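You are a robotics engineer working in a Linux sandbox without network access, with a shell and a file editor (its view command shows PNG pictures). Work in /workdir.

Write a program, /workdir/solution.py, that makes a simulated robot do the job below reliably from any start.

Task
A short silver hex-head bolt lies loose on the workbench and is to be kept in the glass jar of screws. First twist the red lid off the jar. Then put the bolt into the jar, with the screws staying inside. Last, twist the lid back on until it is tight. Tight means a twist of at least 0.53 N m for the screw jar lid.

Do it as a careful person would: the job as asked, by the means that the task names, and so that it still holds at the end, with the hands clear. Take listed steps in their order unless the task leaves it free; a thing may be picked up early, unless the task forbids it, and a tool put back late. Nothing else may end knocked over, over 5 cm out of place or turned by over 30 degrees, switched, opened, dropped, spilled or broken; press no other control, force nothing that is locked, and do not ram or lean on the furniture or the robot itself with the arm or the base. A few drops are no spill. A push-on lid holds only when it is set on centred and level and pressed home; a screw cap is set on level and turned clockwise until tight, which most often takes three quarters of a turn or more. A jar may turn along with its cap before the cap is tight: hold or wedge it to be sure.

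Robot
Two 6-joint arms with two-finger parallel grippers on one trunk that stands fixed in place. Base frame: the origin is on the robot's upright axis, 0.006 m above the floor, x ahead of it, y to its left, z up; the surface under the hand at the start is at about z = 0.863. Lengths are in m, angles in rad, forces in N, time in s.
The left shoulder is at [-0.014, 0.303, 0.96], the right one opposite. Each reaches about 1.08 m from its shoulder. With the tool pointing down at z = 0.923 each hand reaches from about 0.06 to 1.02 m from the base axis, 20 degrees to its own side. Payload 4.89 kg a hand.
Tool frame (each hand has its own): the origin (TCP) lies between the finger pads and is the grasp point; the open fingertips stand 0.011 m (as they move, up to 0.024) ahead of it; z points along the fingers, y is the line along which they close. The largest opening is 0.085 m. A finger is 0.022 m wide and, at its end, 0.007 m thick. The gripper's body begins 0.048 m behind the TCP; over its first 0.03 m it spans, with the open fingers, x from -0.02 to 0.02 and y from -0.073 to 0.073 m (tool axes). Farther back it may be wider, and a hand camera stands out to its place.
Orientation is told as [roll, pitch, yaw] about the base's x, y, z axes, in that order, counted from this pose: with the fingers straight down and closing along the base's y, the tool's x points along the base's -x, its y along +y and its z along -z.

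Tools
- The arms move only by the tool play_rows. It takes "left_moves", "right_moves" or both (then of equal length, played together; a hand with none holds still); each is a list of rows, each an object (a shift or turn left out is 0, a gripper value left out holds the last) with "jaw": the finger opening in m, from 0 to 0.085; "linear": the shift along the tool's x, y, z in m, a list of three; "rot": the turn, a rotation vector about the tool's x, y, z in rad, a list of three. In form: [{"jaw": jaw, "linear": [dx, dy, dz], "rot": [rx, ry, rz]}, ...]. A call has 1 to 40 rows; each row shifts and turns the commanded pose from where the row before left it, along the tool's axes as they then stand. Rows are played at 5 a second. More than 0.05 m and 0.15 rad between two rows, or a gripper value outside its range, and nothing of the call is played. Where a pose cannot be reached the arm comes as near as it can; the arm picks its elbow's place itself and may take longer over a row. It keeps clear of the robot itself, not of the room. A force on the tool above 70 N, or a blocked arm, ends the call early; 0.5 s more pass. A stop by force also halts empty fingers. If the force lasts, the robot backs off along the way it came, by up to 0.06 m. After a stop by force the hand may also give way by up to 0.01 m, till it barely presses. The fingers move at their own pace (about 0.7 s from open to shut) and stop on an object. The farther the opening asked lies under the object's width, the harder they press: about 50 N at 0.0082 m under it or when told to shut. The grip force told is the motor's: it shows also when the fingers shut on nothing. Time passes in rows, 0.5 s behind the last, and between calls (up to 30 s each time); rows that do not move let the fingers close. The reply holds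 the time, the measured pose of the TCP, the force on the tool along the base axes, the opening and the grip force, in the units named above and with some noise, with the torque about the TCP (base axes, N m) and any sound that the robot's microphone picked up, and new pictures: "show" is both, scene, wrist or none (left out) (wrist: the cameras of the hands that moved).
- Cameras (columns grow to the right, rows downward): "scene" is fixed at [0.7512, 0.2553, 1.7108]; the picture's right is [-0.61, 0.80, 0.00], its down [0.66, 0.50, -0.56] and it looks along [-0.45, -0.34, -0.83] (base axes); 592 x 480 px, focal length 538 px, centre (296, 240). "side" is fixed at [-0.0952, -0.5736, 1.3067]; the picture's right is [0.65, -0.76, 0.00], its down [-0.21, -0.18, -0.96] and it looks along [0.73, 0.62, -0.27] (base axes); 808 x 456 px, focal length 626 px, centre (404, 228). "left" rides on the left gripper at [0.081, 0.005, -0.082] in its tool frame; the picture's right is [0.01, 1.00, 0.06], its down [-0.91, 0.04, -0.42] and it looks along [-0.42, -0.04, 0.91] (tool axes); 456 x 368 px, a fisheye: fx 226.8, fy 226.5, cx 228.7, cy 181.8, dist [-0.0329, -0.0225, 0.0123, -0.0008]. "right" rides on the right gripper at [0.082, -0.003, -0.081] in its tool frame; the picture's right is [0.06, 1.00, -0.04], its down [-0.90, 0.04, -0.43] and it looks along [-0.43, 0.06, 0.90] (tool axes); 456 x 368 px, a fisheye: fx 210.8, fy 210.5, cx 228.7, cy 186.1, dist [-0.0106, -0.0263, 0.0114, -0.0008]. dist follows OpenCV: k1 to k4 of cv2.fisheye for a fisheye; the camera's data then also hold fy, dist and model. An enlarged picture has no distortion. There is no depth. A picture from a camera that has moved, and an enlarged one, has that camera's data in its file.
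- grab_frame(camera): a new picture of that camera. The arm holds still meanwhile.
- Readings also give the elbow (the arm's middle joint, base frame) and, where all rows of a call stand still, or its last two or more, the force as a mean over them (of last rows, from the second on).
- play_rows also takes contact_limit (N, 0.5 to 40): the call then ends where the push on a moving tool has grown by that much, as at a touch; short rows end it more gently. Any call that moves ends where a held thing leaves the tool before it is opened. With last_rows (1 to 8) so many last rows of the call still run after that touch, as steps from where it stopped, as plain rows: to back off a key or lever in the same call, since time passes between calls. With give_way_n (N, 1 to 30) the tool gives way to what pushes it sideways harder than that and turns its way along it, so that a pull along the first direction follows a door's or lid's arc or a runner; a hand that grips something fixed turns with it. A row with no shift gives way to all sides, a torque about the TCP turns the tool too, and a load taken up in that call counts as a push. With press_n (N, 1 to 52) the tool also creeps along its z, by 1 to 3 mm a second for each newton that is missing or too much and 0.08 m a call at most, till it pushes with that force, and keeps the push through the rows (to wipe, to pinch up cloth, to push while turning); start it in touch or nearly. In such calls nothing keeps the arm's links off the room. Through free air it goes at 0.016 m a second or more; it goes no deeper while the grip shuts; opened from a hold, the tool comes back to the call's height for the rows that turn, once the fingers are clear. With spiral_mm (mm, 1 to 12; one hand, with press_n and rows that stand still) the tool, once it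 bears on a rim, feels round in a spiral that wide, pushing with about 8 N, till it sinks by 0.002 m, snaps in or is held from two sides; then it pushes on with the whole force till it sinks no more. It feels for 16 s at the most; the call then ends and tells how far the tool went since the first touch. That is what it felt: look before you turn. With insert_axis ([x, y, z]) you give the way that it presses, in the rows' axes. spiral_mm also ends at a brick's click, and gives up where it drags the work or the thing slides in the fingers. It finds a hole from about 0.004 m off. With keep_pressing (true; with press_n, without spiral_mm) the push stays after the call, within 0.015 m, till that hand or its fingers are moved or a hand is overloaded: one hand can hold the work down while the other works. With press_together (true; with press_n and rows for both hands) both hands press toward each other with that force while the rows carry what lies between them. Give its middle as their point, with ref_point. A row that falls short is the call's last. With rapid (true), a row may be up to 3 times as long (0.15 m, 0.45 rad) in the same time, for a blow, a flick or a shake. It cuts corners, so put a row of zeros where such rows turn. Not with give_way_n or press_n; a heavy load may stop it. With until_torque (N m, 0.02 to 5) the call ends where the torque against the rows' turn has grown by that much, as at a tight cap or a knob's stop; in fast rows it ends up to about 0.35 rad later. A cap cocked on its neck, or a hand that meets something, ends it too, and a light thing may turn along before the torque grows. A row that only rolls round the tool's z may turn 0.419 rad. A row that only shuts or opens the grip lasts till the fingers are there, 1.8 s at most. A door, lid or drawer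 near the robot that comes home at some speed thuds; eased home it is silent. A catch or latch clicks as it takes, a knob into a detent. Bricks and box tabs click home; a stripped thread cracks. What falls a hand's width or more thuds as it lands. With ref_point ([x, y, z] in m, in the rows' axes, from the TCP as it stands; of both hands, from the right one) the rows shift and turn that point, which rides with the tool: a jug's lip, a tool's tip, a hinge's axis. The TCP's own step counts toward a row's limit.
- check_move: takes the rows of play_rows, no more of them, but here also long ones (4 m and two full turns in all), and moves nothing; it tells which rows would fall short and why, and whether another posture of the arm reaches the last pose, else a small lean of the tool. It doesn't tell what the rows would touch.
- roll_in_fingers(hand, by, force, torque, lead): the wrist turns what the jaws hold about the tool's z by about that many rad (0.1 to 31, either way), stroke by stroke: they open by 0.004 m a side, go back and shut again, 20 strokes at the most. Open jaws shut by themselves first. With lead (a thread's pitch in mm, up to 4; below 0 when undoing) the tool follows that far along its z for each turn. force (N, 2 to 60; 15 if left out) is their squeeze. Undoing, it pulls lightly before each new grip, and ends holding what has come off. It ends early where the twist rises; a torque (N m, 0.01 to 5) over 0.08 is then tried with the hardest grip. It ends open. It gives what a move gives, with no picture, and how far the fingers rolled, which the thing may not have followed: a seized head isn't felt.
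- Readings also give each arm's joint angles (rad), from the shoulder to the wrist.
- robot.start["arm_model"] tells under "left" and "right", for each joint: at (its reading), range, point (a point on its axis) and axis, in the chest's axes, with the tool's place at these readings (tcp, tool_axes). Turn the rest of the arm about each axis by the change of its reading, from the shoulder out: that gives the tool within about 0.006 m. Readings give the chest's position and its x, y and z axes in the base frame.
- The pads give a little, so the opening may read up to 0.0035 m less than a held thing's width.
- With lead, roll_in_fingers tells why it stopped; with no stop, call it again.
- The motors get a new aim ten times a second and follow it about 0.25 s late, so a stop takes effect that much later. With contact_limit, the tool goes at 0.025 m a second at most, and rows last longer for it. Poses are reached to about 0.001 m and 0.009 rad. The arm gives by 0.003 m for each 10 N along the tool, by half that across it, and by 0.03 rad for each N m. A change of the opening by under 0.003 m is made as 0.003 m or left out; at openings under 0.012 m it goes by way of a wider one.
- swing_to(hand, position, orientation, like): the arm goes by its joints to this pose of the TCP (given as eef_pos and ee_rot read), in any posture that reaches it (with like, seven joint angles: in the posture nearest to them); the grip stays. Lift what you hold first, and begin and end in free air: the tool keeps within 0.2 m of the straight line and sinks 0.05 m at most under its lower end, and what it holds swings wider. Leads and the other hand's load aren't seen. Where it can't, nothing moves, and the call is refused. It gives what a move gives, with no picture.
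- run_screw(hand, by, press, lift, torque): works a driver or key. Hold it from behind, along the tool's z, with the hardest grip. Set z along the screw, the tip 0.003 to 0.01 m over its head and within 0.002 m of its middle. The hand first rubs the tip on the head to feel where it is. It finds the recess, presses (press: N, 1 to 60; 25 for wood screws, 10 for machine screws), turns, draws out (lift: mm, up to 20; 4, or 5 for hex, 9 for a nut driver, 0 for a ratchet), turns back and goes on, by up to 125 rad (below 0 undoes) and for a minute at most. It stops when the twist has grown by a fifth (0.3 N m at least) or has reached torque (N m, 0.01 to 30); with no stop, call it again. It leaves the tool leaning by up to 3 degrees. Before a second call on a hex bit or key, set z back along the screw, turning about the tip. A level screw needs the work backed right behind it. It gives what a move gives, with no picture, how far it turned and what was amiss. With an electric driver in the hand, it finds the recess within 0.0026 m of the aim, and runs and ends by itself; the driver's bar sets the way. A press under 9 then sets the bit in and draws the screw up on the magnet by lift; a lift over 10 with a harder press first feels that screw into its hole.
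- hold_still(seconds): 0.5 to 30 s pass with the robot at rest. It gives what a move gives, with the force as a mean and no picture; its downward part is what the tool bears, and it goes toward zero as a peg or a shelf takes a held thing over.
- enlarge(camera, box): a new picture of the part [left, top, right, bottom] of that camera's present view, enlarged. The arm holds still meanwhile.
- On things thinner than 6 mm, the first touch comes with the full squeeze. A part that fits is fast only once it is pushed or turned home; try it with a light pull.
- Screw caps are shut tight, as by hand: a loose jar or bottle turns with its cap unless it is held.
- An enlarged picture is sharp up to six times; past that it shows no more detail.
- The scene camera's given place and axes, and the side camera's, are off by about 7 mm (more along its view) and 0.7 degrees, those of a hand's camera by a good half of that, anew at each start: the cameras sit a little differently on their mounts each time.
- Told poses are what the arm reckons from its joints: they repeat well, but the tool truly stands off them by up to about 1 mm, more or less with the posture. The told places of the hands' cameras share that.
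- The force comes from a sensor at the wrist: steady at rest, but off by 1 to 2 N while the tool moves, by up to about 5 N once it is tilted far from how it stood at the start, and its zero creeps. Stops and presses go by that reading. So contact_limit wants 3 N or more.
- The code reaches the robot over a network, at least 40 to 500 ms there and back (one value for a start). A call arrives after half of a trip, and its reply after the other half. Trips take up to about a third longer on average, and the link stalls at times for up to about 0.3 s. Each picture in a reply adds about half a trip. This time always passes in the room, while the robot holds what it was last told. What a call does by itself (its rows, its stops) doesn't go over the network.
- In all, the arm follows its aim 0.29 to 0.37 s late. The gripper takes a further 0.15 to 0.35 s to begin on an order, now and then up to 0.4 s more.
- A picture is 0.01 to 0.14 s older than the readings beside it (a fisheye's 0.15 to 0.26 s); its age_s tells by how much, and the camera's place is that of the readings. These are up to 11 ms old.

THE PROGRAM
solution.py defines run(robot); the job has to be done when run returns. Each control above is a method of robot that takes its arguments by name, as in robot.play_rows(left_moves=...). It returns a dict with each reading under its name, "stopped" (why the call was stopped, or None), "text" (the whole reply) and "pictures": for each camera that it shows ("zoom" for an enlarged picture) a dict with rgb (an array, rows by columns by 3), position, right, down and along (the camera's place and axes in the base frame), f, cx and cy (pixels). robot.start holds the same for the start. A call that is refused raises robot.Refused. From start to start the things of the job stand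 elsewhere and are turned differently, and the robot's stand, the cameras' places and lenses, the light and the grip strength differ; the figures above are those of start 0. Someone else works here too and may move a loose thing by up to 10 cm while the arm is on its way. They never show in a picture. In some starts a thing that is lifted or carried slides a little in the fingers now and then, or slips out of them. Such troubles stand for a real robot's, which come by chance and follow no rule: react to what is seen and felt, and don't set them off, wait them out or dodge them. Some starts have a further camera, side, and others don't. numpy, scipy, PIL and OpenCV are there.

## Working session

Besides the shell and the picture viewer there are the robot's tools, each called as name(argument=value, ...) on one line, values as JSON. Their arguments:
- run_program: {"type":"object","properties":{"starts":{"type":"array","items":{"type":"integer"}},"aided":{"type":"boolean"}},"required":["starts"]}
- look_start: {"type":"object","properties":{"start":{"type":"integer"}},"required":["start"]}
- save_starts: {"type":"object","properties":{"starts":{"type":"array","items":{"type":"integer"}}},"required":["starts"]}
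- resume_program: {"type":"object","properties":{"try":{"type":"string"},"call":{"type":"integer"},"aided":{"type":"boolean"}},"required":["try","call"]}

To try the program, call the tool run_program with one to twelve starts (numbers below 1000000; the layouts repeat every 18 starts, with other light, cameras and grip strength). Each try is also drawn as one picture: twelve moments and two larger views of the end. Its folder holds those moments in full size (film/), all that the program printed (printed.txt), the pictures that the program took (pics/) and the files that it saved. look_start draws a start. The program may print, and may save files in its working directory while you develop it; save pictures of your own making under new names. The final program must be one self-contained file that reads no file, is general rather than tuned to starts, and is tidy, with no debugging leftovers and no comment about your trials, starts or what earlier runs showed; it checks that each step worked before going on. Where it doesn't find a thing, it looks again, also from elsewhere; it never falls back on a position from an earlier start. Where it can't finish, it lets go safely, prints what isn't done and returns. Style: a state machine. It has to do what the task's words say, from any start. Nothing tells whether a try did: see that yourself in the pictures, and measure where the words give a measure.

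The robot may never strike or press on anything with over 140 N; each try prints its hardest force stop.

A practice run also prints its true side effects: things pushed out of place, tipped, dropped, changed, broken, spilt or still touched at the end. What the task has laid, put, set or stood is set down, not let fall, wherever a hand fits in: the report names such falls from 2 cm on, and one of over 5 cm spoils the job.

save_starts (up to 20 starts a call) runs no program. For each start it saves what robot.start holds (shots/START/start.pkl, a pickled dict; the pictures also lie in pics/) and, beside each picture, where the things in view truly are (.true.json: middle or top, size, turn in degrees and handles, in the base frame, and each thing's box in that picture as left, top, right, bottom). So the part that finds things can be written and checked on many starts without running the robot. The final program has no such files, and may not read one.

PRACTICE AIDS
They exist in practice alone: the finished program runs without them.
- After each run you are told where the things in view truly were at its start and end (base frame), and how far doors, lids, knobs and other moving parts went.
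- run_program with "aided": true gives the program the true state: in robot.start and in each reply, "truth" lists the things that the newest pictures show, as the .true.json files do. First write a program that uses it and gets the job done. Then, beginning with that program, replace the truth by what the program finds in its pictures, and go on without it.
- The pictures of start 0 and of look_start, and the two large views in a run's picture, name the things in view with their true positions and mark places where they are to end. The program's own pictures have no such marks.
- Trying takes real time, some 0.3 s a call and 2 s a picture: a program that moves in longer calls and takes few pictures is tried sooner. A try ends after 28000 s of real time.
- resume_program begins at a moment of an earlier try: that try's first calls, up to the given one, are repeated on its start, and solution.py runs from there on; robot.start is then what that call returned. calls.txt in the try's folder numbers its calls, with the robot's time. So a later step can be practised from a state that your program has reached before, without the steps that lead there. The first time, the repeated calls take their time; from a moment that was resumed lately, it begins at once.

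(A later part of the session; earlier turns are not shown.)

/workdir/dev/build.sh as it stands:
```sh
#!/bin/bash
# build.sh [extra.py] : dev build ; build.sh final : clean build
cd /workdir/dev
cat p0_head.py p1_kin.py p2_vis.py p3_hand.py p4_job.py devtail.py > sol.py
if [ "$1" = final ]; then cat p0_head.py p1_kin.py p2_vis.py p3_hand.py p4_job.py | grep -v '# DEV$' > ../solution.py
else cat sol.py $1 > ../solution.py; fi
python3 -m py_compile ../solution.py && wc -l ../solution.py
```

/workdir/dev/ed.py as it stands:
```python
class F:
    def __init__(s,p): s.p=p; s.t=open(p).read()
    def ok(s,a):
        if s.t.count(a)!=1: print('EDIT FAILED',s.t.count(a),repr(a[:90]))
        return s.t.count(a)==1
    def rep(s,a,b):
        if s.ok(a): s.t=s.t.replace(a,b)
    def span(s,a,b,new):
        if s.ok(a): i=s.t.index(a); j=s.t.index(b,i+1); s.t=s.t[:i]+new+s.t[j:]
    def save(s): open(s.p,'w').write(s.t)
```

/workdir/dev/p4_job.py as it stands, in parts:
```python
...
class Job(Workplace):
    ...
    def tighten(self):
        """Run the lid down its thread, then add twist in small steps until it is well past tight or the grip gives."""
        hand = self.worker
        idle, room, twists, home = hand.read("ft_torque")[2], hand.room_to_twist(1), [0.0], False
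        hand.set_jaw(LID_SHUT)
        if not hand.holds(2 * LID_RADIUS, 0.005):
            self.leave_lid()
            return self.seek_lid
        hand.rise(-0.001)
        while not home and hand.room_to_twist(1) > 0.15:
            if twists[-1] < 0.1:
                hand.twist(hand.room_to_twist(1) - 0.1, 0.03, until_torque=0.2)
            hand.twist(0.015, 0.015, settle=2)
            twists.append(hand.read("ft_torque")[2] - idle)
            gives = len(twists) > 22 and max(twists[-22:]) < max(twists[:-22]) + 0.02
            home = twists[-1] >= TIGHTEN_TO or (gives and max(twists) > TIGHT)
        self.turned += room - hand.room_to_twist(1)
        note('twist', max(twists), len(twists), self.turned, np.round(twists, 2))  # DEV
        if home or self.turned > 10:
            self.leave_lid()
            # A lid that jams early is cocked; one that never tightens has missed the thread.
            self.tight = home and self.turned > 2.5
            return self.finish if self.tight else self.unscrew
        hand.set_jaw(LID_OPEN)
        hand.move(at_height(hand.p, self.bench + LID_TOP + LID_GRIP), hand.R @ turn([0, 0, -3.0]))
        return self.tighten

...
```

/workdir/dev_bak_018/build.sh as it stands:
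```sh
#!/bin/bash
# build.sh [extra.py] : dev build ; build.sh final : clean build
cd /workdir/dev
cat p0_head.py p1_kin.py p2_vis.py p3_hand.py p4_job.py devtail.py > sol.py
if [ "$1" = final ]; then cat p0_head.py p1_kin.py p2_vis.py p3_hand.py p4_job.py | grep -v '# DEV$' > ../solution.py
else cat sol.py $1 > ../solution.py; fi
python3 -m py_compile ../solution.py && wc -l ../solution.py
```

```bash
cd /workdir; grep -n "STATE" runs/024_start28/log.txt | tail -14 | cut -c1-170; sed -n '/STATE seat_lid  #1[5-9]/,$p' runs/024_start28/log.txt | sed -E 's/stopped in row ([0-9]+) \([a-z]+ hand\): the (torque|force)[^j]*/\2\1 /; s/bolt\[[^ ]* [^ ]* [^ ]*//; s/, /,/g; s/([^0-9])0\./\1./g' | cut -c1-200 | head -36
```

```text
119:STATE recover  #111 t=217.8  jar[0.456, -0.044, 0.926]y47t0 bolt[0.45, -0.038, 0.913]y151t24  lid[0.484, -0.132, 0.885]y-7t0
122:STATE seek_lid  #113 t=222.9  jar[0.456, -0.044, 0.926]y47t0 bolt[0.45, -0.038, 0.913]y151t24  lid[0.484, -0.132, 0.885]y-7t0
126:STATE look_into_jar  #119 t=226.3  jar[0.456, -0.044, 0.926]y47t0 bolt[0.45, -0.038, 0.913]y151t24  lid[0.484, -0.132, 0.885]y-7t0
130:STATE take_lid  #123 t=232.2  jar[0.456, -0.044, 0.926]y47t0 bolt[0.45, -0.038, 0.913]y151t23  lid[0.484, -0.132, 0.885]y-7t0
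145:STATE take_lid  #135 t=256.9  jar[0.456, -0.044, 0.926]y47t0 bolt[0.45, -0.038, 0.912]y151t21  lid[0.484, -0.132, 0.885]y-7t0
155:STATE park_lid  #146 t=276.7  jar[0.456, -0.044, 0.926]y47t0 bolt[0.451, -0.037, 0.911]y151t18  lid[0.486, -0.136, 0.909]y-7t0
160:STATE look_into_jar  #150 t=286.7  jar[0.456, -0.044, 0.926]y47t0 bolt[0.451, -0.037, 0.91]y151t17  lid[0.488, -0.159, 0.885]y-7t0
163:STATE hold_jar  #153 t=289.4  jar[0.456, -0.044, 0.926]y47t0 bolt[0.451, -0.037, 0.91]y151t17  lid[0.488, -0.159, 0.885]y-7t0
173:STATE look_into_jar  #161 t=315.3  jar[0.456, -0.044, 0.926]y46t0 bolt[0.451, -0.038, 0.91]y150t16  lid[0.488, -0.159, 0.885]y-7t0
176:STATE take_lid  #164 t=318.5  jar[0.456, -0.044, 0.926]y46t0 bolt[0.451, -0.038, 0.91]y150t16  lid[0.488, -0.159, 0.885]y-7t0
184:STATE seat_lid  #173 t=333.2  jar[0.456, -0.044, 0.926]y46t0 bolt[0.451, -0.038, 0.91]y150t16  lid[0.489, -0.163, 0.91]y-7t0
201:STATE tighten  #183 t=367.9  jar[0.456, -0.044, 0.926]y46t0 bolt[0.451, -0.038, 0.909]y150t16  lid[0.456, -0.044, 0.974]y-6t0
242:STATE finish  #222 t=453.9  jar[0.455, -0.047, 0.926]y39t0 bolt[0.451, -0.039, 0.909]y144t15  lid[0.455, -0.047, 0.971]y76t0
257:STATE end  #235 t=471.7  jar[0.44, -0.042, 0.926]y39t0 bolt[0.437, -0.034, 0.908]y143t15  lid[0.44, -0.042, 0.971]y76t0
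STATE seat_lid  #173 t=333.2  jar[.456,-.044,.926]y46t0   lid[.489,-.163,.91]y-7t0
  .174 336.4 l n11 [.4553,-.0453,1.0289] q6 2.74 w.0604 g62.5 f[-.9,.3,-1.1] tz-.01   jar[.456,-.044,.926]y46t0   lid[.455,-.044,1.012]y-7t0
inhand [-.      .0009  .0047  .0171] .8351
slid [ .0007  .0007 -.0006  .0096]
  .177 338.5 l n3 [.4548,-.0448,1.0119] q6 2.738 w.0604 g62.9 f[-.1,1.0,-.5] tz.03   jar[.456,-.044,.926]y46t0   lid[.455,-.044,.995]y-7t0
  .178 341.9 l n21 [.4549,-.0448,.9994] q6 2.738 w.0604 g62.8 f[-.7,.7,.9] tz.02 force12 jar[.456,-.044,.926]y46t0   lid[.455,-.044,.983]y-7t0
seat .0123
  .179 343.2 l n11 [.4552,-.0451,.999] q6 2.738 w.0604 g63.0 f[-.4,-.1,-.9] tz.01 force3 jar[.456,-.044,.926]y46t0   lid[.455,-.044,.982]y-7t0
seat .0119
  .180 361.7 l n3 [.4601,-.0459,.9909] q6 2.745 w.0604 g62.7 f[-12.1,2.8,6.6] tz.0   jar[.459,-.045,.926]y46t0   lid[.46,-.045,.974]y-7t1
  !EXTRA #180 {'the left tool went since the first touch': [.0044,-.0009,.0]} None
!lag [ .0048 -.0012 -.008 ]
seat .0038
  .181 364.9 l n3 [.4581,-.0454,.9909] q6 2.747 w.076 g.0 f[.0,.4,-.9] tz.0   jar[.456,-.044,.926]y46t0   lid[.456,-.044,.974]y-6t0
  .182 366.4 l n3 [.4585,-.0451,.9873] q6 2.731 w.076 g.0 f[-.6,.6,-.7] tz.01   jar[.456,-.044,.926]y46t0   lid[.456,-.044,.974]y-6t0
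!lag [ .0028  .0002 -.0029]
  .183 367.9 l n3 [.4567,-.0459,.9904] q6 2.742 w.076 g.0 f[-.7,.9,-1.2] tz-.02   jar[.456,-.044,.926]y46t0   lid[.456,-.044,.974]y-6t0
STATE tighten  #183 t=367.9  jar[.456,-.044,.926]y46t0   lid[.456,-.044,.974]y-6t0
  .184 370.2 l n3 [.4564,-.0453,.9909] q6 2.742 w.0604 g62.0 f[-1.6,.8,-.1] tz-.02   jar[.456,-.044,.926]y46t0   lid[.456,-.044,.974]y-6t0
  .185 371.3 l n1 [.4563,-.0454,.9909] q6 2.742 w.0604 g62.3 f[-1.4,1.2,1.0] tz-.01   jar[.456,-.044,.926]y46t0   lid[.456,-.044,.974]y-6t0
  .186 380.2 l n40 [.4559,-.0454,.9901] q6 1.538 w.0604 g61.4 f[-2.5,.3,2.0] tz.05   jar[.456,-.044,.926]y46t0   lid[.456,-.044,.973]y-76t0
  .187 389.0 l n40 [.4561,-.0453,.9896] q6 .347 w.0604 g61.3 f[-2.1,1.0,-.9] tz.04   jar[.456,-.045,.926]y46t0   lid[.456,-.044,.973]y-145t1
  .188 398.9 l n40 [.4566,-.0454,.9889] q6 -.855 w.0604 g61.9 f[-.9,.5,-1.0] tz.07   jar[.456,-.045,.926]y46t1   lid[.456,-.045,.972]y146t1
  .189 407.1 l n40 [.4565,-.0458,.9884] q6 -1.756 w.0604 g61.4 f[-1.2,1.2,-.8] tz-.06 torque31 jar[.456,-.045,.926]y46t1   lid[.456,-.045,.972]y95t1
  .190 409.6 l n3 [.4565,-.0457,.9883] q6 -1.759 w.0604 g61.7 f[-.3,.9,-1.3] tz.04   jar[.456,-.045,.926]y46t1   lid[.456,-.045,.971]y95t1
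  .191 410.7 l n40 [.4564,-.0457,.9883] q6 -1.78 w.0604 g61.9 f[-.8,1.6,-.6] tz-.31 torque3 jar[.456,-.045,.926]y46t1   lid[.456,-.045,.971]y94t1
  .192 412.2 l n3 [.4564,-.0456,.9883] q6 -1.787 w.0604 g61.5 f[-.3,1.1,-1.0] tz-.02   jar[.456,-.045,.926]y45t0   lid[.456,-.045,.971]y93t0
  .193 413.4 l n39 [.4563,-.0457,.9883] q6 -1.805 w.0604 g62.2 f[-.7,1.6,-.8] tz-.13 torque3 jar[.456,-.045,.926]y45t0   lid[.456,-.045,.971]y92t0
  .194 414.9 l n3 [.4564,-.0457,.9882] q6 -1.812 w.0604 g62.1 f[-.4,.9,-.8] tz.03   jar[.456,-.045,.926]y45t0   lid[.456,-.045,.971]y92t0
  .195 416.1 l n39 [.4563,-.0458,.9882] q6 -1.829 w.0604 g62.0 f[-.9,1.3,-1.7] tz-.17 torque3 jar[.456,-.045,.926]y45t0   lid[.456,-.045,.971]y91t0
  .196 417.6 l n3 [.4563,-.0458,.9882] q6 -1.836 w.0604 g61.8 f[-.5,.8,-1.7] tz.01   jar[.456,-.045,.926]y44t0   lid[.456,-.045,.971]y90t0
  .197 418.9 l n38 [.4562,-.0458,.9881] q6 -1.855 w.0604 g61.7 f[-.7,.5,-1.4] tz-.2 torque3 jar[.456,-.045,.926]y44t0   lid[.456,-.045,.971]y89t0
  .198 420.3 l n3 [.4563,-.0458,.9881] q6 -1.861 w.0604 g61.2 f[-.6,.8,-1.2] tz-.1   jar[.456,-.045,.926]y44t0   lid[.456,-.045,.971]y89t0
  .199 421.6 l n37 [.4562,-.0459,.9881] q6 -1.885 w.0604 g61.6 f[-1.1,1.0,-.3] tz-.22 torque3 jar[.456,-.045,.926]y44t0   lid[.456,-.045,.971]y88t0
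  .200 423.1 l n3 [.4562,-.0461,.988] q6 -1.888 w.0604 g61.7 f[.1,.3,-.4] tz-.06   jar[.456,-.046,.926]y44t0   lid[.456,-.046,.971]y87t0
  .201 424.3 l n36 [.4561,-.0463,.988] q6 -1.906 w.0604 g61.7 f[-.6,1.0,-1.6] tz-.1 torque3 jar[.456,-.046,.926]y43t0   lid[.456,-.046,.971]y86t0
```

```bash
cd /workdir/dev && cat > edit.py <<'E'
from ed import F
f=F('p4_job.py')
f.rep('''            if twists[-1] < 0.1:
''','''            if len(twists) % 4 == 1 and max(twists[-4:]) < 0.1:
''')
f.save()
E
python3 edit.py; ./build.sh; cp -r /workdir/dev /workdir/dev_bak_025; cat /workdir/sm.py
```

```text
1515 ../solution.py
import sys,re,glob,ast,numpy as np
# one line per try: states, key numbers, oddities
AB=dict(survey='sv',measure_jar='mj',hold_jar='hj',unscrew='un',park_lid='pk',look_into_jar='lk',locate_bolt='lb',relay_bolt='RL',take_bolt='tb',insert_bolt='in',take_lid='tl',seat_lid='se',tighten='ti',finish='fi',end='',locate_lid='ll')
for r in sys.argv[1:]:
  for d in sorted(glob.glob(f'/workdir/runs/{int(r):03d}_*'),key=lambda d:int(re.findall(r'start(\d+)',d)[0])):
    L=open(d+'/log.txt').read().split('\n')
    st=[AB.get(l.split()[1],l.split()[1].upper()) for l in L if l.startswith('STATE')]
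    g=lambda k:[l.split(' ',1)[1] for l in L if l.startswith(k+' ')]
    tw=g('twist'); 
    # truth jumps while not in hand
    ev=[];prev={}
    for l in L:
        m=re.match(r'  \.(\d+) ',l)
        if not m: continue
        w=re.search(r' w([\d.]+) g([\d.]+)',l)
        for n,c,y,t in re.findall(r'(jar|bolt|lid)(\[[^]]*\])y(-?\d+)t(\d+)',l):
            c=np.array(ast.literal_eval(c))
            if n in prev and np.linalg.norm(c[:2]-prev[n][:2])>.012 and abs(c[2]-prev[n][2])<.002: ev.append(f'{n}MOVED{np.linalg.norm(c-prev[n]):.2f}@{m.group(1)}')
            prev[n]=c
    print(d.split('_')[-1][5:],' '.join(st),'tw',[' '.join(y[:4] for y in x.split()[:3]) for x in tw],'seat',[round(float(x)*1000,1) for x in g('seat')],'slid',[x for x in [np.round(np.array(x.strip('[]').split(),float)*1000).astype(int).tolist() for x in g('slid')] if max(map(abs,x[:3]))>1 or abs(x[3])>25],'add',[x[:4] for x in g('added')],*ev,*[re.sub(r'stopped in row|; the commanded.*','',l.strip())[:110] for l in L if '!' in l[:4]], 't',re.findall(r't=([\d.]+)',[l for l in L if l.startswith('STATE end')][0])[0], open(d+'/printed.txt').read().strip()[:70].replace('Done: the bolt is in the jar and the lid is tight.','OK'))
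```

run_program(starts=[100,101,102,103,104,105,106,107,108,109,110,111], aided=true)

```text
start 100: the program ran to its end; ended at 296 s after 143 calls; force stops 0; side effects: none; picture: runs/025_start100/film.png
truly, at the start (base frame, m): screw jar middle [0.456, -0.045, 0.926], turned 46.0 degrees; short hex bolt middle [0.597, 0.288, 0.885], turned 163.0 degrees; screw jar lid middle [0.456, -0.045, 0.971], turned 46.0 degrees
truly, at the end (base frame, m): screw jar middle [0.455, -0.046, 0.926], turned 45.0 degrees; short hex bolt middle [0.451, -0.039, 0.909], turned 150.0 degrees; screw jar lid middle [0.455, -0.046, 0.971], turned 80.0 degrees; oak block middle [0.738, -0.12, 0.897], turned -2.0 degrees; pine block middle [0.733, -0.21, 0.897], turned -9.0 degrees; cork sanding block middle [0.687, -0.307, 0.893], turned 7.0 degrees
truly, parts that move: cordless screwdriver bit turns from 0 (shut) to 360 (open) degrees: -0 at the start, -0 to -0 on the way, -0 at the end; steel nail slides from 0 (shut) to 21 (open) mm: 0 at the start, 0 to 0 on the way, 0 at the end; joiner bench bit drawer slides from 0 (shut) to 336 (open) mm: 0 at the start, 0 to 0 on the way, 0 at the end; joiner bench marking drawer slides from 0 (shut) to 336 (open) mm: 0 at the start, 0 to 0 on the way, 0 at the end; copper nail slides from 0 (shut) to 21 (open) mm: 0 at the start, 0 to 0 on the way, 0 at the end
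Done: the bolt is in the jar and the lid is tight.

start 101: the program ran to its end; ended at 329 s after 137 calls; force stops 0; side effects: none; picture: runs/025_start101/film.png
truly, at the start (base frame, m): screw jar middle [0.462, -0.19, 0.923], turned -172.0 degrees; short hex bolt middle [0.596, 0.393, 0.882], turned 130.0 degrees; screw jar lid middle [0.462, -0.19, 0.968], turned -172.0 degrees
truly, at the end (base frame, m): screw jar middle [0.461, -0.191, 0.923], turned -172.0 degrees; short hex bolt middle [0.456, -0.185, 0.905], turned 118.0 degrees; screw jar lid middle [0.461, -0.191, 0.968], turned -27.0 degrees; cork sanding block middle [0.709, -0.316, 0.89], turned 7.0 degrees; pine block middle [0.755, -0.219, 0.894], turned -9.0 degrees; oak block middle [0.76, -0.129, 0.894], turned -2.0 degrees
truly, parts that move: cordless screwdriver bit turns from 0 (shut) to 360 (open) degrees: -0 at the start, -0 to -0 on the way, -0 at the end; joiner bench fixings drawer slides from 0 (shut) to 336 (open) mm: 0 at the start, 0 to 0 on the way, 0 at the end; joiner bench bit drawer slides from 0 (shut) to 336 (open) mm: 0 at the start, 0 to 0 on the way, 0 at the end; copper nail slides from 0 (shut) to 21 (open) mm: 0 at the start, 0 to 0 on the way, 0 at the end; zinc hinge screw head turns from 0 (shut) to 2880 (open) degrees: 0 at the start, 0 to 0 on the way, 0 at the end; steel nail slides from 0 (shut) to 21 (open) mm: 0 at the start, 0 to 0 on the way, 0 at the end; joiner bench marking drawer slides from 0 (shut) to 336 (open) mm: 0 at the start, 0 to 0 on the way, 0 at the end; zinc hinge screw slides from 0 (shut) to 16 (open) mm: 0 at the start, 0 to 0 on the way, 0 at the end
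Done: the bolt is in the jar and the lid is tight.

start 102: the program ran to its end; ended at 324 s after 155 calls; force stops 0; side effects: none; picture: runs/025_start102/film.png
truly, at the start (base frame, m): screw jar middle [0.484, -0.305, 0.911], turned 177.0 degrees; short hex bolt middle [0.592, 0.24, 0.87], turned -109.0 degrees; screw jar lid middle [0.484, -0.305, 0.956], turned 177.0 degrees; cordless screwdriver bit middle [0.794, -0.511, 1.027], turned to -0.0 degrees (shut 0.0, open 360.0); cork sanding block middle [0.676, -0.431, 0.878], turned 6.0 degrees; pine block middle [0.723, -0.334, 0.882], turned -10.0 degrees; panel pins box middle [0.938, -0.469, 1.232], turned -91.0 degrees; oak block middle [0.729, -0.244, 0.882], turned -3.0 degrees; wood screws box middle [0.956, -0.362, 1.237], turned -100.0 degrees; wooden smoothing plane middle [0.721, -0.634, 0.917], turned 91.0 degrees; panel pins box middle [0.963, -0.243, 1.237], turned -90.0 degrees; beech block middle [0.736, -0.154, 0.882], turned 0.0 degrees; paste wax tin middle [0.935, -0.649, 1.226], turned -98.0 degrees; cordless drill bit middle [0.755, -0.78, 1.027], turned to 0.0 degrees (shut 0.0, open 360.0)
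truly, at the end (base frame, m): screw jar middle [0.483, -0.305, 0.911], turned 176.0 degrees; short hex bolt middle [0.477, -0.311, 0.901], turned -105.0 degrees; screw jar lid middle [0.483, -0.305, 0.956], turned -134.0 degrees; cork sanding block middle [0.676, -0.431, 0.878], turned 6.0 degrees; pine block middle [0.723, -0.334, 0.882], turned -10.0 degrees; oak block middle [0.729, -0.244, 0.882], turned -3.0 degrees; beech block middle [0.736, -0.154, 0.882], turned 0.0 degrees
truly, parts that move: cordless screwdriver bit turns from 0 (shut) to 360 (open) degrees: -0 at the start, -0 to -0 on the way, -0 at the end; cordless drill bit turns from 0 (shut) to 360 (open) degrees: 0 at the start, 0 to 0 on the way, 0 at the end; joiner bench bit drawer slides from 0 (shut) to 336 (open) mm: 0 at the start, 0 to 0 on the way, 0 at the end; joiner bench fixings drawer slides from 0 (shut) to 336 (open) mm: 0 at the start, 0 to 0 on the way, 0 at the end; steel nail slides from 0 (shut) to 21 (open) mm: 0 at the start, 0 to 0 on the way, 0 at the end; joiner bench marking drawer slides from 0 (shut) to 336 (open) mm: 0 at the start, 0 to 0 on the way, 0 at the end; walnut peg slides from 0 (shut) to 21 (open) mm: 0 at the start, 0 to 0 on the way, 0 at the end
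Done: the bolt is in the jar and the lid is tight.

start 103: the program ran to its end; ended at 323 s after 125 calls; force stops 0; side effects: none; picture: runs/025_start103/film.png
truly, at the start (base frame, m): screw jar middle [0.619, -0.341, 0.918], turned 129.0 degrees; short hex bolt middle [0.534, 0.265, 0.877], turned -81.0 degrees; screw jar lid middle [0.619, -0.341, 0.963], turned 129.0 degrees
truly, at the end (base frame, m): screw jar middle [0.619, -0.341, 0.918], turned 128.0 degrees; short hex bolt middle [0.62, -0.349, 0.904], turned -64.0 degrees; screw jar lid middle [0.619, -0.341, 0.963], turned 178.0 degrees; cork sanding block middle [0.76, -0.442, 0.885], turned 10.0 degrees; pine block middle [0.8, -0.342, 0.889], turned -6.0 degrees; oak block middle [0.8, -0.252, 0.889], turned 1.0 degrees; cordless screwdriver bit middle [0.883, -0.513, 1.034], turned to -0.0 degrees (shut 0.0, open 360.0); beech block middle [0.8, -0.162, 0.889], turned 4.0 degrees
truly, parts that move: cordless screwdriver bit turns from 0 (shut) to 360 (open) degrees: -0 at the start, -0 to -0 on the way, -0 at the end; joiner bench fixings drawer slides from 0 (shut) to 336 (open) mm: 0 at the start, 0 to 0 on the way, 0 at the end; joiner bench bit drawer slides from 0 (shut) to 336 (open) mm: 0 at the start, 0 to 0 on the way, 0 at the end; steel nail slides from 0 (shut) to 21 (open) mm: 0 at the start, 0 to 0 on the way, 0 at the end; copper nail slides from 0 (shut) to 21 (open) mm: 0 at the start, 0 to 0 on the way, 0 at the end
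Done: the bolt is in the jar and the lid is tight.

start 104: the program ran to its end; ended at 259 s after 120 calls; force stops 0; side effects: none; picture: runs/025_start104/film.png
truly, at the start (base frame, m): screw jar middle [0.51, 0.02, 0.927], turned 69.0 degrees; short hex bolt middle [0.487, 0.269, 0.886], turned -173.0 degrees; screw jar lid middle [0.51, 0.02, 0.972], turned 69.0 degrees
truly, at the end (base frame, m): screw jar middle [0.51, 0.02, 0.927], turned 68.0 degrees; short hex bolt middle [0.504, 0.026, 0.909], turned 170.0 degrees; screw jar lid middle [0.51, 0.02, 0.972], turned 117.0 degrees; beech block middle [0.79, -0.068, 0.898], turned 7.0 degrees; oak block middle [0.795, -0.158, 0.898], turned 5.0 degrees
truly, parts that move: joiner bench bit drawer slides from 0 (shut) to 336 (open) mm: 0 at the start, 0 to 0 on the way, 0 at the end; steel nail slides from 0 (shut) to 21 (open) mm: 0 at the start, 0 to 0 on the way, 0 at the end; copper nail slides from 0 (shut) to 21 (open) mm: 0 at the start, 0 to 0 on the way, 0 at the end; joiner bench fixings drawer slides from 0 (shut) to 336 (open) mm: 0 at the start, 0 to 0 on the way, 0 at the end; joiner bench marking drawer slides from 0 (shut) to 336 (open) mm: 0 at the start, 0 to 0 on the way, 0 at the end
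Done: the bolt is in the jar and the lid is tight.

start 105: the program ran to its end; ended at 315 s after 163 calls; force stops 0; side effects: none; picture: runs/025_start105/film.png
truly, at the start (base frame, m): screw jar middle [0.502, -0.105, 0.926], turned -56.0 degrees; short hex bolt middle [0.558, -0.004, 0.885], turned 56.0 degrees; screw jar lid middle [0.502, -0.105, 0.971], turned -56.0 degrees
truly, at the end (base frame, m): screw jar middle [0.487, -0.106, 0.926], turned -57.0 degrees; short hex bolt middle [0.488, -0.097, 0.913], turned 107.0 degrees; screw jar lid middle [0.487, -0.106, 0.971], turned -7.0 degrees; beech block middle [0.805, -0.171, 0.897], turned 4.0 degrees
truly, parts that move: steel nail slides from 0 (shut) to 21 (open) mm: 0 at the start, 0 to 0 on the way, 0 at the end; joiner bench bit drawer slides from 0 (shut) to 336 (open) mm: 0 at the start, 0 to 0 on the way, 0 at the end; copper nail slides from 0 (shut) to 21 (open) mm: 0 at the start, 0 to 0 on the way, 0 at the end; joiner bench marking drawer slides from 0 (shut) to 336 (open) mm: 0 at the start, 0 to 0 on the way, 0 at the end; walnut peg slides from 0 (shut) to 21 (open) mm: 0 at the start, 0 to 0 on the way, 0 at the end
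Done: the bolt is in the jar and the lid is tight.

start 106: the program ran to its end; ended at 270 s after 120 calls; force stops 0; side effects: none; picture: runs/025_start106/film.png
truly, at the start (base frame, m): screw jar middle [0.56, -0.172, 0.923], turned -73.0 degrees; short hex bolt middle [0.562, 0.063, 0.882], turned 147.0 degrees; screw jar lid middle [0.56, -0.172, 0.968], turned -73.0 degrees
truly, at the end (base frame, m): screw jar middle [0.559, -0.171, 0.923], turned -74.0 degrees; short hex bolt middle [0.557, -0.163, 0.908], turned 113.0 degrees; screw jar lid middle [0.559, -0.171, 0.968], turned -23.0 degrees; beech block middle [0.689, -0.151, 0.894], turned -17.0 degrees; oak block middle [0.699, -0.252, 0.894], turned -4.0 degrees; pine block middle [0.69, -0.341, 0.894], turned -11.0 degrees; cork sanding block middle [0.641, -0.437, 0.89], turned 4.0 degrees; joiner mallet middle [0.861, -0.086, 0.902], turned 169.0 degrees; cordless screwdriver bit middle [0.757, -0.52, 1.039], turned to -0.0 degrees (shut 0.0, open 360.0)
truly, parts that move: cordless screwdriver bit turns from 0 (shut) to 360 (open) degrees: -0 at the start, -0 to -0 on the way, -0 at the end; joiner bench bit drawer slides from 0 (shut) to 336 (open) mm: 0 at the start, 0 to 0 on the way, 0 at the end; steel nail slides from 0 (shut) to 21 (open) mm: 0 at the start, 0 to 0 on the way, 0 at the end; copper nail slides from 0 (shut) to 21 (open) mm: 0 at the start, 0 to 0 on the way, 0 at the end; joiner bench marking drawer slides from 0 (shut) to 336 (open) mm: 0 at the start, 0 to 0 on the way, 0 at the end
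Done: the bolt is in the jar and the lid is tight.

start 107: the program ran to its end; ended at 303 s after 137 calls; force stops 0; side effects: none; picture: runs/025_start107/film.png
truly, at the start (base frame, m): screw jar middle [0.501, -0.148, 0.925], turned 141.0 degrees; short hex bolt middle [0.631, 0.212, 0.884], turned 176.0 degrees; screw jar lid middle [0.501, -0.148, 0.97], turned 141.0 degrees; oak block middle [0.654, -0.161, 0.896], turned 2.0 degrees; pine block middle [0.677, -0.253, 0.896], turned -9.0 degrees; cordless screwdriver bit middle [0.75, -0.429, 1.041], turned to -0.0 degrees (shut 0.0, open 360.0); cork sanding block middle [0.631, -0.35, 0.892], turned 6.0 degrees; beech block middle [0.655, -0.073, 0.896], turned 2.0 degrees; joiner mallet middle [0.779, 0.018, 0.991], turned -9.0 degrees
truly, at the end (base frame, m): screw jar middle [0.501, -0.149, 0.925], turned 141.0 degrees; short hex bolt middle [0.493, -0.148, 0.905], turned 148.0 degrees; screw jar lid middle [0.501, -0.149, 0.97], turned -170.0 degrees; oak block middle [0.654, -0.161, 0.896], turned 2.0 degrees; beech block middle [0.655, -0.073, 0.896], turned 2.0 degrees; pine block middle [0.677, -0.253, 0.896], turned -9.0 degrees; cork sanding block middle [0.631, -0.35, 0.892], turned 6.0 degrees; cordless screwdriver bit middle [0.75, -0.429, 1.041], turned to -0.0 degrees (shut 0.0, open 360.0); joiner mallet middle [0.779, 0.018, 0.991], turned -9.0 degrees
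truly, parts that move: cordless screwdriver bit turns from 0 (shut) to 360 (open) degrees: -0 at the start, -0 to -0 on the way, -0 at the end; joiner bench bit drawer slides from 0 (shut) to 336 (open) mm: 0 at the start, 0 to 0 on the way, 0 at the end; joiner bench fixings drawer slides from 0 (shut) to 336 (open) mm: 0 at the start, 0 to 0 on the way, 0 at the end; joiner bench marking drawer slides from 0 (shut) to 336 (open) mm: 0 at the start, 0 to 0 on the way, 0 at the end; steel nail slides from 0 (shut) to 21 (open) mm: 0 at the start, 0 to 0 on the way, 0 at the end; walnut peg slides from 0 (shut) to 21 (open) mm: 0 at the start, 0 to 0 on the way, 0 at the end; copper nail slides from 0 (shut) to 21 (open) mm: 0 at the start, 0 to 0 on the way, 0 at the end
Done: the bolt is in the jar and the lid is tight.

start 108: the program ran to its end; ended at 336 s after 151 calls; force stops 0; side effects: none; picture: runs/025_start108/film.png
truly, at the start (base frame, m): screw jar middle [0.507, -0.188, 0.912], turned -164.0 degrees; short hex bolt middle [0.499, 0.186, 0.871], turned 39.0 degrees; screw jar lid middle [0.507, -0.188, 0.957], turned -164.0 degrees; cordless screwdriver bit middle [0.73, -0.43, 1.028], turned to -0.0 degrees (shut 0.0, open 360.0); cork sanding block middle [0.606, -0.359, 0.879], turned 10.0 degrees; pine block middle [0.646, -0.259, 0.883], turned -6.0 degrees; steel nail middle [0.666, 0.286, 0.926], slid to 0.0 (shut 0.0, open 0.021); oak block middle [0.657, -0.169, 0.883], turned 2.0 degrees; beech block middle [0.646, -0.079, 0.883], turned 4.0 degrees; joiner mallet middle [0.791, 0.012, 0.891], turned 175.0 degrees; copper nail middle [0.666, 0.356, 0.926], slid to 0.0 (shut 0.0, open 0.021); nailing block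 middle [0.666, 0.321, 0.888], turned 90.0 degrees; cross-pein hammer middle [0.798, 0.156, 0.875], turned -177.0 degrees; wooden smoothing plane middle [0.666, -0.559, 0.918], turned 95.0 degrees
truly, at the end (base frame, m): screw jar middle [0.507, -0.189, 0.912], turned -165.0 degrees; short hex bolt middle [0.505, -0.173, 0.906], turned 94.0 degrees; screw jar lid middle [0.507, -0.189, 0.957], turned 24.0 degrees; oak block middle [0.657, -0.169, 0.883], turned 2.0 degrees; pine block middle [0.646, -0.259, 0.883], turned -6.0 degrees; beech block middle [0.646, -0.079, 0.883], turned 4.0 degrees; cork sanding block middle [0.606, -0.359, 0.879], turned 10.0 degrees; cordless screwdriver bit middle [0.73, -0.43, 1.028], turned to -0.0 degrees (shut 0.0, open 360.0); steel nail middle [0.666, 0.286, 0.926], slid to 0.0 (shut 0.0, open 0.021); copper nail middle [0.666, 0.356, 0.926], slid to 0.0 (shut 0.0, open 0.021); joiner mallet middle [0.791, 0.012, 0.891], turned 175.0 degrees; nailing block middle [0.666, 0.321, 0.888], turned 90.0 degrees
truly, parts that move: cordless screwdriver bit turns from 0 (shut) to 360 (open) degrees: -0 at the start, -0 to -0 on the way, -0 at the end; steel nail slides from 0 (shut) to 21 (open) mm: 0 at the start, 0 to 0 on the way, 0 at the end; copper nail slides from 0 (shut) to 21 (open) mm: 0 at the start, 0 to 0 on the way, 0 at the end; cordless screwdriver trigger slides from 0 (shut) to 8 (open) mm: -0 at the start, -0 to -0 on the way, -0 at the end; joiner bench bit drawer slides from 0 (shut) to 336 (open) mm: 0 at the start, 0 to 0 on the way, 0 at the end; joiner bench fixings drawer slides from 0 (shut) to 336 (open) mm: 0 at the start, 0 to 0 on the way, 0 at the end; walnut peg slides from 0 (shut) to 21 (open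) mm: 0 at the start, 0 to 0 on the way, 0 at the end; zinc hinge screw head turns from 0 (shut) to 2880 (open) degrees: 0 at the start, 0 to 0 on the way, 0 at the end
Done: the bolt is in the jar and the lid is tight.

start 109: the program ran to its end; ended at 285 s after 121 calls; force stops 0; side effects: none; picture: runs/025_start109/film.png
truly, at the start (base frame, m): screw jar middle [0.42, -0.247, 0.925], turned 34.0 degrees; short hex bolt middle [0.459, 0.03, 0.884], turned 51.0 degrees; screw jar lid middle [0.42, -0.247, 0.97], turned 34.0 degrees; cordless screwdriver bit middle [0.663, -0.482, 1.041], turned to -0.0 degrees (shut 0.0, open 360.0); beech block middle [0.611, -0.125, 0.896], turned -1.0 degrees; joiner mallet middle [0.764, -0.047, 0.904], turned 170.0 degrees; cork sanding block middle [0.546, -0.4, 0.892], turned 5.0 degrees; steel nail middle [0.663, 0.237, 0.939], slid to 0.0 (shut 0.0, open 0.021); pine block middle [0.595, -0.304, 0.896], turned -11.0 degrees; oak block middle [0.603, -0.215, 0.896], turned -3.0 degrees; cross-pein hammer middle [0.783, 0.095, 0.888], turned 178.0 degrees; nailing block middle [0.666, 0.272, 0.901], turned 85.0 degrees; copper nail middle [0.669, 0.307, 0.939], slid to 0.0 (shut 0.0, open 0.021); wooden smoothing plane middle [0.588, -0.605, 0.931], turned 90.0 degrees
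truly, at the end (base frame, m): screw jar middle [0.42, -0.247, 0.925], turned 35.0 degrees; short hex bolt middle [0.425, -0.241, 0.905], turned 63.0 degrees; screw jar lid middle [0.42, -0.247, 0.97], turned -156.0 degrees; oak block middle [0.603, -0.215, 0.896], turned -3.0 degrees; pine block middle [0.595, -0.304, 0.896], turned -11.0 degrees; cork sanding block middle [0.546, -0.4, 0.892], turned 5.0 degrees; beech block middle [0.611, -0.125, 0.896], turned -1.0 degrees; cordless screwdriver bit middle [0.663, -0.482, 1.041], turned to -0.0 degrees (shut 0.0, open 360.0); copper nail middle [0.669, 0.307, 0.939], slid to 0.0 (shut 0.0, open 0.021); steel nail middle [0.663, 0.237, 0.939], slid to 0.0 (shut 0.0, open 0.021); nailing block middle [0.666, 0.272, 0.901], turned 85.0 degrees
truly, parts that move: cordless screwdriver bit turns from 0 (shut) to 360 (open) degrees: -0 at the start, -0 to -0 on the way, -0 at the end; steel nail slides from 0 (shut) to 21 (open) mm: 0 at the start, 0 to 0 on the way, 0 at the end; copper nail slides from 0 (shut) to 21 (open) mm: 0 at the start, 0 to 0 on the way, 0 at the end; joiner bench bit drawer slides from 0 (shut) to 336 (open) mm: 0 at the start, 0 to 0 on the way, 0 at the end; joiner bench fixings drawer slides from 0 (shut) to 336 (open) mm: 0 at the start, 0 to 0 on the way, 0 at the end; cordless screwdriver trigger slides from 0 (shut) to 8 (open) mm: -0 at the start, -0 to -0 on the way, -0 at the end
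Stopped because the left arm was stopped on its way. Not done: tidying up.

start 110: the program ran to its end; ended at 271 s after 130 calls; force stops 0; side effects: none; picture: runs/025_start110/film.png
truly, at the start (base frame, m): screw jar middle [0.501, 0.032, 0.92], turned 70.0 degrees; short hex bolt middle [0.677, 0.156, 0.88], turned 160.0 degrees; screw jar lid middle [0.501, 0.032, 0.965], turned 70.0 degrees; steel nail middle [0.788, 0.405, 0.934], slid to 0.0 (shut 0.0, open 0.021); copper nail middle [0.781, 0.474, 0.934], slid to 0.0 (shut 0.0, open 0.021); nailing block middle [0.784, 0.439, 0.896], turned 96.0 degrees
truly, at the end (base frame, m): screw jar middle [0.506, 0.028, 0.92], turned 62.0 degrees; short hex bolt middle [0.502, 0.036, 0.909], turned 135.0 degrees; screw jar lid middle [0.506, 0.028, 0.965], turned 111.0 degrees; beech block middle [0.806, 0.039, 0.891], turned 10.0 degrees; oak block middle [0.815, -0.05, 0.891], turned 8.0 degrees
truly, parts that move: steel nail slides from 0 (shut) to 21 (open) mm: 0 at the start, 0 to 0 on the way, 0 at the end; copper nail slides from 0 (shut) to 21 (open) mm: 0 at the start, 0 to 0 on the way, 0 at the end; joiner bench bit drawer slides from 0 (shut) to 336 (open) mm: 0 at the start, 0 to 0 on the way, 0 at the end; joiner bench marking drawer slides from 0 (shut) to 336 (open) mm: 0 at the start, 0 to 0 on the way, 0 at the end; walnut peg slides from 0 (shut) to 21 (open) mm: 0 at the start, 0 to 0 on the way, 0 at the end
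Done: the bolt is in the jar and the lid is tight.

start 111: the program ran to its end; ended at 325 s after 158 calls; force stops 0; side effects: none; picture: runs/025_start111/film.png
truly, at the start (base frame, m): screw jar middle [0.487, -0.042, 0.916], turned -4.0 degrees; short hex bolt middle [0.543, 0.345, 0.876], turned 102.0 degrees; screw jar lid middle [0.487, -0.042, 0.961], turned -4.0 degrees; steel nail middle [0.735, 0.346, 0.93], slid to 0.0 (shut 0.0, open 0.021); copper nail middle [0.732, 0.416, 0.93], slid to 0.0 (shut 0.0, open 0.021); nailing block middle [0.733, 0.381, 0.892], turned 93.0 degrees; oak block middle [0.738, -0.109, 0.887], turned 4.0 degrees; pine block middle [0.742, -0.199, 0.887], turned -3.0 degrees; beech block middle [0.733, -0.02, 0.887], turned 7.0 degrees
truly, at the end (base frame, m): screw jar middle [0.487, -0.042, 0.916], turned -4.0 degrees; short hex bolt middle [0.49, -0.034, 0.903], turned 99.0 degrees; screw jar lid middle [0.487, -0.042, 0.961], turned 30.0 degrees; beech block middle [0.733, -0.02, 0.887], turned 7.0 degrees; oak block middle [0.738, -0.109, 0.887], turned 4.0 degrees; pine block middle [0.742, -0.199, 0.887], turned -3.0 degrees; cork sanding block middle [0.707, -0.301, 0.883], turned 13.0 degrees
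truly, parts that move: steel nail slides from 0 (shut) to 21 (open) mm: 0 at the start, 0 to 0 on the way, 0 at the end; copper nail slides from 0 (shut) to 21 (open) mm: 0 at the start, 0 to 0 on the way, 0 at the end; cordless screwdriver bit turns from 0 (shut) to 360 (open) degrees: -0 at the start, -0 to -0 on the way, -0 at the end; joiner bench bit drawer slides from 0 (shut) to 336 (open) mm: 0 at the start, 0 to 0 on the way, 0 at the end; joiner bench fixings drawer slides from 0 (shut) to 336 (open) mm: 0 at the start, 0 to 0 on the way, 0 at the end; joiner bench marking drawer slides from 0 (shut) to 336 (open) mm: 0 at the start, 0 to 0 on the way, 0 at the end; zinc hinge screw head turns from 0 (shut) to 2880 (open) degrees: 0 at the start, 0 to 0 on the way, 0 at the end; zinc hinge screw slides from 0 (shut) to 16 (open) mm: 0 at the start, 0 to 0 on the way, 0 at the end
Done: the bolt is in the jar and the lid is tight.
```

```bash
cd /workdir; python3 sm.py 25 | cut -c1-700; cat runs/025_start109/printed.txt
```

```text
100 sv mj hj un pk lk lb tb in lk tl se ti fi  tw ['1.17 24 4.77'] seat [3.4] slid [[0, 0, 1, -26]] add ['0.90'] t 295.4 OK
101 sv mj hj un pk lk lb RL lb tb in lk tl se ti fi  tw ['1.09 6 4.76'] seat [3.1] slid [] add ['0.66'] boltMOVED0.05@69 t 327.5 OK
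102 sv mj hj un pk lk lb RL lb tb in lk tl se ti fi  tw ['1.13 24 4.77'] seat [3.4] slid [] add ['1.01'] jarMOVED0.07@30 lidMOVED0.07@30 jarMOVED0.07@144 boltMOVED0.07@144 lidMOVED0.07@144 t 323.4 OK
103 sv mj hj un pk lk lb tb in lk tl se ti fi  tw ['1.13 6 4.78'] seat [13.7, 13.7, 5.1] slid [] add ['0.93'] jarMOVED0.17@29 lidMOVED0.17@29 jarMOVED0.17@114 boltMOVED0.17@114 lidMOVED0.17@114 !EXTRA #96 {'the left tool went since the first touch': [-0.0005, 0.0009, -0.0085]}  3 (left hand): it sank an t 321.5 OK
104 sv mj hj un pk lk lb tb in lk tl se ti fi  tw ['1.14 6 4.77'] seat [2.9] slid [] add ['0.92'] t 258.9 OK
105 sv mj hj un pk lk lb RL lb SEEK_BOLT lb RL lb tb in lk tl se ti fi  tw ['1.15 14 4.76'] seat [3.1] slid [] add ['0.91'] boltMOVED0.07@61 jarMOVED0.02@153 boltMOVED0.02@153 lidMOVED0.02@153 !lag [-0.0024 -0.0025  0.0031] t 315.0 OK
106 sv mj hj un pk lk lb tb in lk tl se ti fi  tw ['1.16 6 4.77'] seat [4.6] slid [] add ['1.06'] t 269.1 OK
107 sv mj hj un pk lk lb RL lb tb in lk tl se ti fi  tw ['1.16 6 4.76'] seat [3.6] slid [] add ['0.74'] boltMOVED0.08@66 t 301.7 OK
108 sv mj hj un pk lk lb RL lb tb in lk tl se ti fi  tw ['1.16 12 4.77'] seat [3.3] slid [[0, 0, -5, -16]] add ['1.09'] !lag [-0.0036 -0.0024  0.0008] t 335.1 OK
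109 sv mj hj un pk lk lb tb in lk tl se ti fi  tw ['1.10 6 4.76'] seat [3.1] slid [] add ['0.93'] !EXTRA #109 {'left hand out of reach, approached as far as the arm can': "row 1 (row 1: the arm can't take tha !lag [-0.0297 -0.0039 -0.001 ] !TROUBLE Traceback (most recent call last): t 284.8 Stopped because the left arm was stopped on its way. Not done: tidying
110 sv mj hj un pk lk lb tb in lk tl se ti fi  tw ['1.14 6 4.77'] seat [4.0] slid [] add ['1.07'] jarMOVED0.01@115 boltMOVED0.01@115 lidMOVED0.01@115 jarMOVED0.01@119 boltMOVED0.01@119 lidMOVED0.01@119 t 270.3 OK
111 sv mj hj un pk lk lb RL lb tb in RECOVER lk lb tb in lk tl se ti fi  tw ['1.20 6 4.76'] seat [2.7] slid [[0, 0, -10, -26]] add ['0.11', '0.92'] !EXTRA #80 {}  3 (left hand): the held thing left the tool t 324.0 OK
Stopped because the left arm was stopped on its way. Not done: tidying up.
```

```bash
cd /workdir; S='s/stopped in row ([0-9]+) \([a-z]+ hand\): the (torque|force)[^j]*/\2\1 /; s/bolt\[[^ ]* [^ ]* [^ ]*//; s/, /,/g; s/([^0-9])0\./\1./g'; sed -n '/STATE finish/,$p' runs/025_start109/log.txt | sed -E "$S" | cut -c1-520 | head -24; grep -h "^twist" runs/025_start10[0258]/log.txt; grep -B8 -A12 "STATE finish" runs/025_start110/log.txt | sed -E "$S" | cut -c1-200;  grep -B4 -A6 "STATE finish" runs/025_start105/log.txt | sed -E "$S" | cut -c1-200
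```

```text
STATE finish  #110 t=266.4  jar[.421,-.247,.926]y35t0   lid[.421,-.247,.971]y-156t0
  .111 272.1 l n23 [.3303,.2961,1.2051] q6 .021 w.0763 g.0 f[-.6,-.7,-.9] tz-.01   jar[.421,-.247,.926]y35t0   lid[.421,-.247,.971]y-156t0
!lag [-.0297 -.0039 -.001 ]
!TROUBLE Traceback (most recent call last):
  File "solution.py",line 1043,in run
    state = state()
  File "solution.py",line 1446,in finish
    self.rest_worker()
    ~~~~~~~~~~~~~~~~^^
  File "solution.py",line 1441,in rest_worker
    self.travel(self.worker,*self.rest_pose(self.worker))
    ~~~~~~~~~~~^^^^^^^^^^^^^^^^^^^^^^^^^^^^^^^^^^^^^^^^^^^
  File "solution.py",line 782,in travel
    raise Stuck(f"the {hand.side} arm was stopped on its way")
<run_path>.Stuck: the left arm was stopped on its way

  .112 273.6 l n3 [.3605,.2996,1.2067] q6 -.045 w.0763 g.1 f[-.1,-.4,-.3] tz-.02   jar[.421,-.247,.926]y35t0   lid[.421,-.247,.971]y-156t0
  .113 275.6 r n3 [.4179,-.2468,.9364] q6 .038 w.0847 g.0 f[2.5,.6,3.6] tz-.17   jar[.42,-.247,.925]y35t0   lid[.42,-.247,.97]y-156t0
  .115 277.7 r n4 [.3956,-.2434,.9364] q6 .045 w.0847 g.1 f[2.7,1.3,4.1] tz-.28   jar[.42,-.247,.925]y35t0   lid[.42,-.247,.97]y-156t0
letgo [-.      .0001 -.0001]
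  .117 279.9 r n4 [.372,-.2393,.9366] q6 .054 w.0847 g.2 f[2.2,.7,4.0] tz-.17   jar[.42,-.247,.925]y35t0   lid[.42,-.247,.97]y-156t0
letgo [.     .0001 .0001]
  .119 282.0 r n4 [.3491,-.236,.9365] q6 .065 w.0847 g.0 f[2.4,1.1,4.2] tz-.24   jar[.42,-.247,.925]y35t0   lid[.42,-.247,.97]y-156t0
letgo [.     .0002 .0003]
twist 1.1700 24 4.7720 [0.   0.05 0.28 0.28 0.3  0.31 0.32 0.34 0.36 0.37 0.39 0.4  0.41 0.43 0.43 0.44 0.43 0.43 0.43 0.43 0.43 0.61 0.88 1.17]
twist 1.1300 24 4.7750 [0.   0.06 0.17 0.18 0.28 0.25 0.24 0.31 0.32 0.33 0.34 0.38 0.37 0.39 0.38 0.4  0.37 0.39 0.4  0.4  0.41 0.61 0.85 1.13]
twist 1.1500 14 4.7600 [0.   0.   0.17 0.2  0.2  0.19 0.19 0.19 0.15 0.28 0.49 0.65 0.87 1.15]
twist 1.1600 12 4.7720 [0.   0.06 0.25 0.25 0.25 0.26 0.25 0.27 0.48 0.65 0.9  1.16]
  .104 234.8 l n3 [.5017,.0321,.9815] q6 -1.976 w.06 g67.1 f[.8,-1.0,-.9] tz.08   jar[.501,.031,.921]y69t0   lid[.501,.032,.966]y117t0
  .105 236.2 l n3 [.5016,.0325,.9815] q6 -1.986 w.06 g67.2 f[.4,-3.3,.0] tz.58   jar[.501,.032,.921]y68t0   lid[.501,.032,.966]y117t0
  .106 237.7 l n3 [.5017,.0323,.9813] q6 -1.991 w.06 g67.5 f[.2,-2.6,1.8] tz.72   jar[.501,.032,.921]y68t0   lid[.501,.032,.966]y116t0
  .107 239.2 l n3 [.5018,.0322,.9814] q6 -1.998 w.06 g67.4 f[-.3,-2.4,.6] tz.93   jar[.501,.032,.921]y67t0   lid[.501,.032,.966]y116t0
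  .108 240.6 l n3 [.5017,.0325,.9815] q6 -2.009 w.06 g67.5 f[-.1,-3.6,-.1] tz1.17   jar[.501,.032,.921]y67t0   lid[.501,.032,.966]y115t0
twist 1.1400 6 4.7700 [.   .05 .55 .69 .9  1.14]
  .109 242.7 l n3 [.5017,.0324,.9807] q6 -2.044 w.076 g.0 f[.2,-.2,-.5] tz.02   jar[.501,.032,.921]y69t0   lid[.501,.032,.966]y118t0
  .110 244.2 l n3 [.5015,.0328,1.0209] q6 -2.044 w.076 g.0 f[.1,-.6,-.9] tz.01   jar[.501,.032,.921]y69t0   lid[.501,.032,.966]y118t0
STATE finish  #110 t=244.2  jar[.501,.032,.921]y69t0   lid[.501,.032,.966]y118t0
  .111 249.3 l n21 [.3606,.3511,1.201] q6 -.236 w.076 g.0 f[.1,-1.0,-.1] tz.02   jar[.501,.032,.921]y69t0   lid[.501,.032,.966]y118t0
  .112 250.8 l n3 [.3598,.3497,1.2007] q6 -.215 w.076 g.0 f[1.1,-1.0,-.6] tz.02   jar[.501,.032,.921]y69t0   lid[.501,.032,.966]y118t0
  .113 252.6 r n3 [.4998,.0308,.9314] q6 .01 w.0847 g.7 f[-1.3,.1,2.0] tz-.25   jar[.502,.023,.92]y68t0   lid[.502,.023,.965]y117t0
  .115 254.6 r n4 [.4781,.0226,.9315] q6 .012 w.0847 g.4 f[-2.0,.3,2.2] tz-.34   jar[.488,.019,.92]y56t0   lid[.488,.019,.965]y105t0
letgo [-.0006 -.0018 -.013 ]
  .117 256.3 r n3 [.4863,.0278,.9311] q6 .012 w.0847 g.5 f[-2.2,.6,1.5] tz-.35   jar[.493,.023,.92]y61t0   lid[.493,.023,.965]y110t0
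  .118 258.4 r n3 [.4863,.0276,.9326] q6 .012 w.0692 g74.8 f[-2.1,.4,3.1] tz-.27   jar[.492,.03,.921]y67t0   lid[.492,.03,.966]y116t0
  .119 260.0 r n4 [.4996,.0312,.9323] q6 .01 w.0692 g74.3 f[-2.8,.6,3.6] tz-.33   jar[.505,.034,.921]y67t0   lid[.505,.034,.966]y116t0
  .120 261.9 r n3 [.4997,.0312,.9323] q6 .01 w.0851 g.1 f[-2.0,.9,2.4] tz-.34   jar[.506,.028,.92]y62t0   lid[.506,.028,.965]y111t0
  .122 263.8 r n4 [.4782,.022,.932] q6 .012 w.0851 g.0 f[-1.3,1.3,2.2] tz-.36   jar[.506,.028,.92]y62t0   lid[.506,.028,.965]y111t0
letgo [.     .0001 .0004]
  .124 265.8 r n4 [.4563,.0128,.9318] q6 .012 w.0851 g.0 f[-1.9,.4,2.0] tz-.28   jar[.506,.028,.92]y62t0   lid[.506,.028,.965]y111t0
  .148 295.8 l n3 [.5028,-.1062,.987] q6 -1.988 w.0612 g75.1 f[.0,-1.8,-1.1] tz1.17   jar[.503,-.106,.926]y-58t0   lid[.503,-.106,.971]y-8t0
twist 1.1500 14 4.7600 [.   .   .17 .2  .2  .19 .19 .19 .15 .28 .49 .65 .87 1.15]
  .149 297.7 l n3 [.502,-.1056,.9872] q6 -2.023 w.0769 g.0 f[.3,-.5,-.9] tz.02   jar[.503,-.106,.926]y-56t0   lid[.503,-.106,.971]y-6t0
  .150 299.0 l n3 [.5026,-.1059,1.0271] q6 -2.023 w.0769 g.0 f[.4,-.1,-1.4] tz.01   jar[.503,-.106,.926]y-56t0   lid[.503,-.106,.971]y-6t0
STATE finish  #150 t=299.0  jar[.503,-.106,.926]y-56t0   lid[.503,-.106,.971]y-6t0
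  .151 304.3 l n22 [.3576,.2975,1.2094] q6 -.023 w.0769 g.0 f[-.9,.0,-.6] tz.01   jar[.503,-.106,.926]y-56t0   lid[.503,-.106,.971]y-6t0
!lag [-.0024 -.0025  .0031]
  .152 305.6 l n3 [.3598,.3,1.2062] q6 -.051 w.0769 g.1 f[.0,-.5,-.4] tz.03   jar[.503,-.106,.926]y-56t0   lid[.503,-.106,.971]y-6t0
  .153 307.3 r n3 [.5006,-.1056,.9351] q6 .002 w.0853 g.0 f[.0,.4,-.2] tz-.09   jar[.487,-.106,.926]y-57t0   lid[.487,-.106,.971]y-7t0
  .155 309.1 r n4 [.4787,-.1136,.9351] q6 .002 w.0853 g.0 f[.5,-.3,.6] tz.03   jar[.487,-.106,.926]y-57t0   lid[.487,-.106,.971]y-7t0
letgo [.     .     .0008]
```

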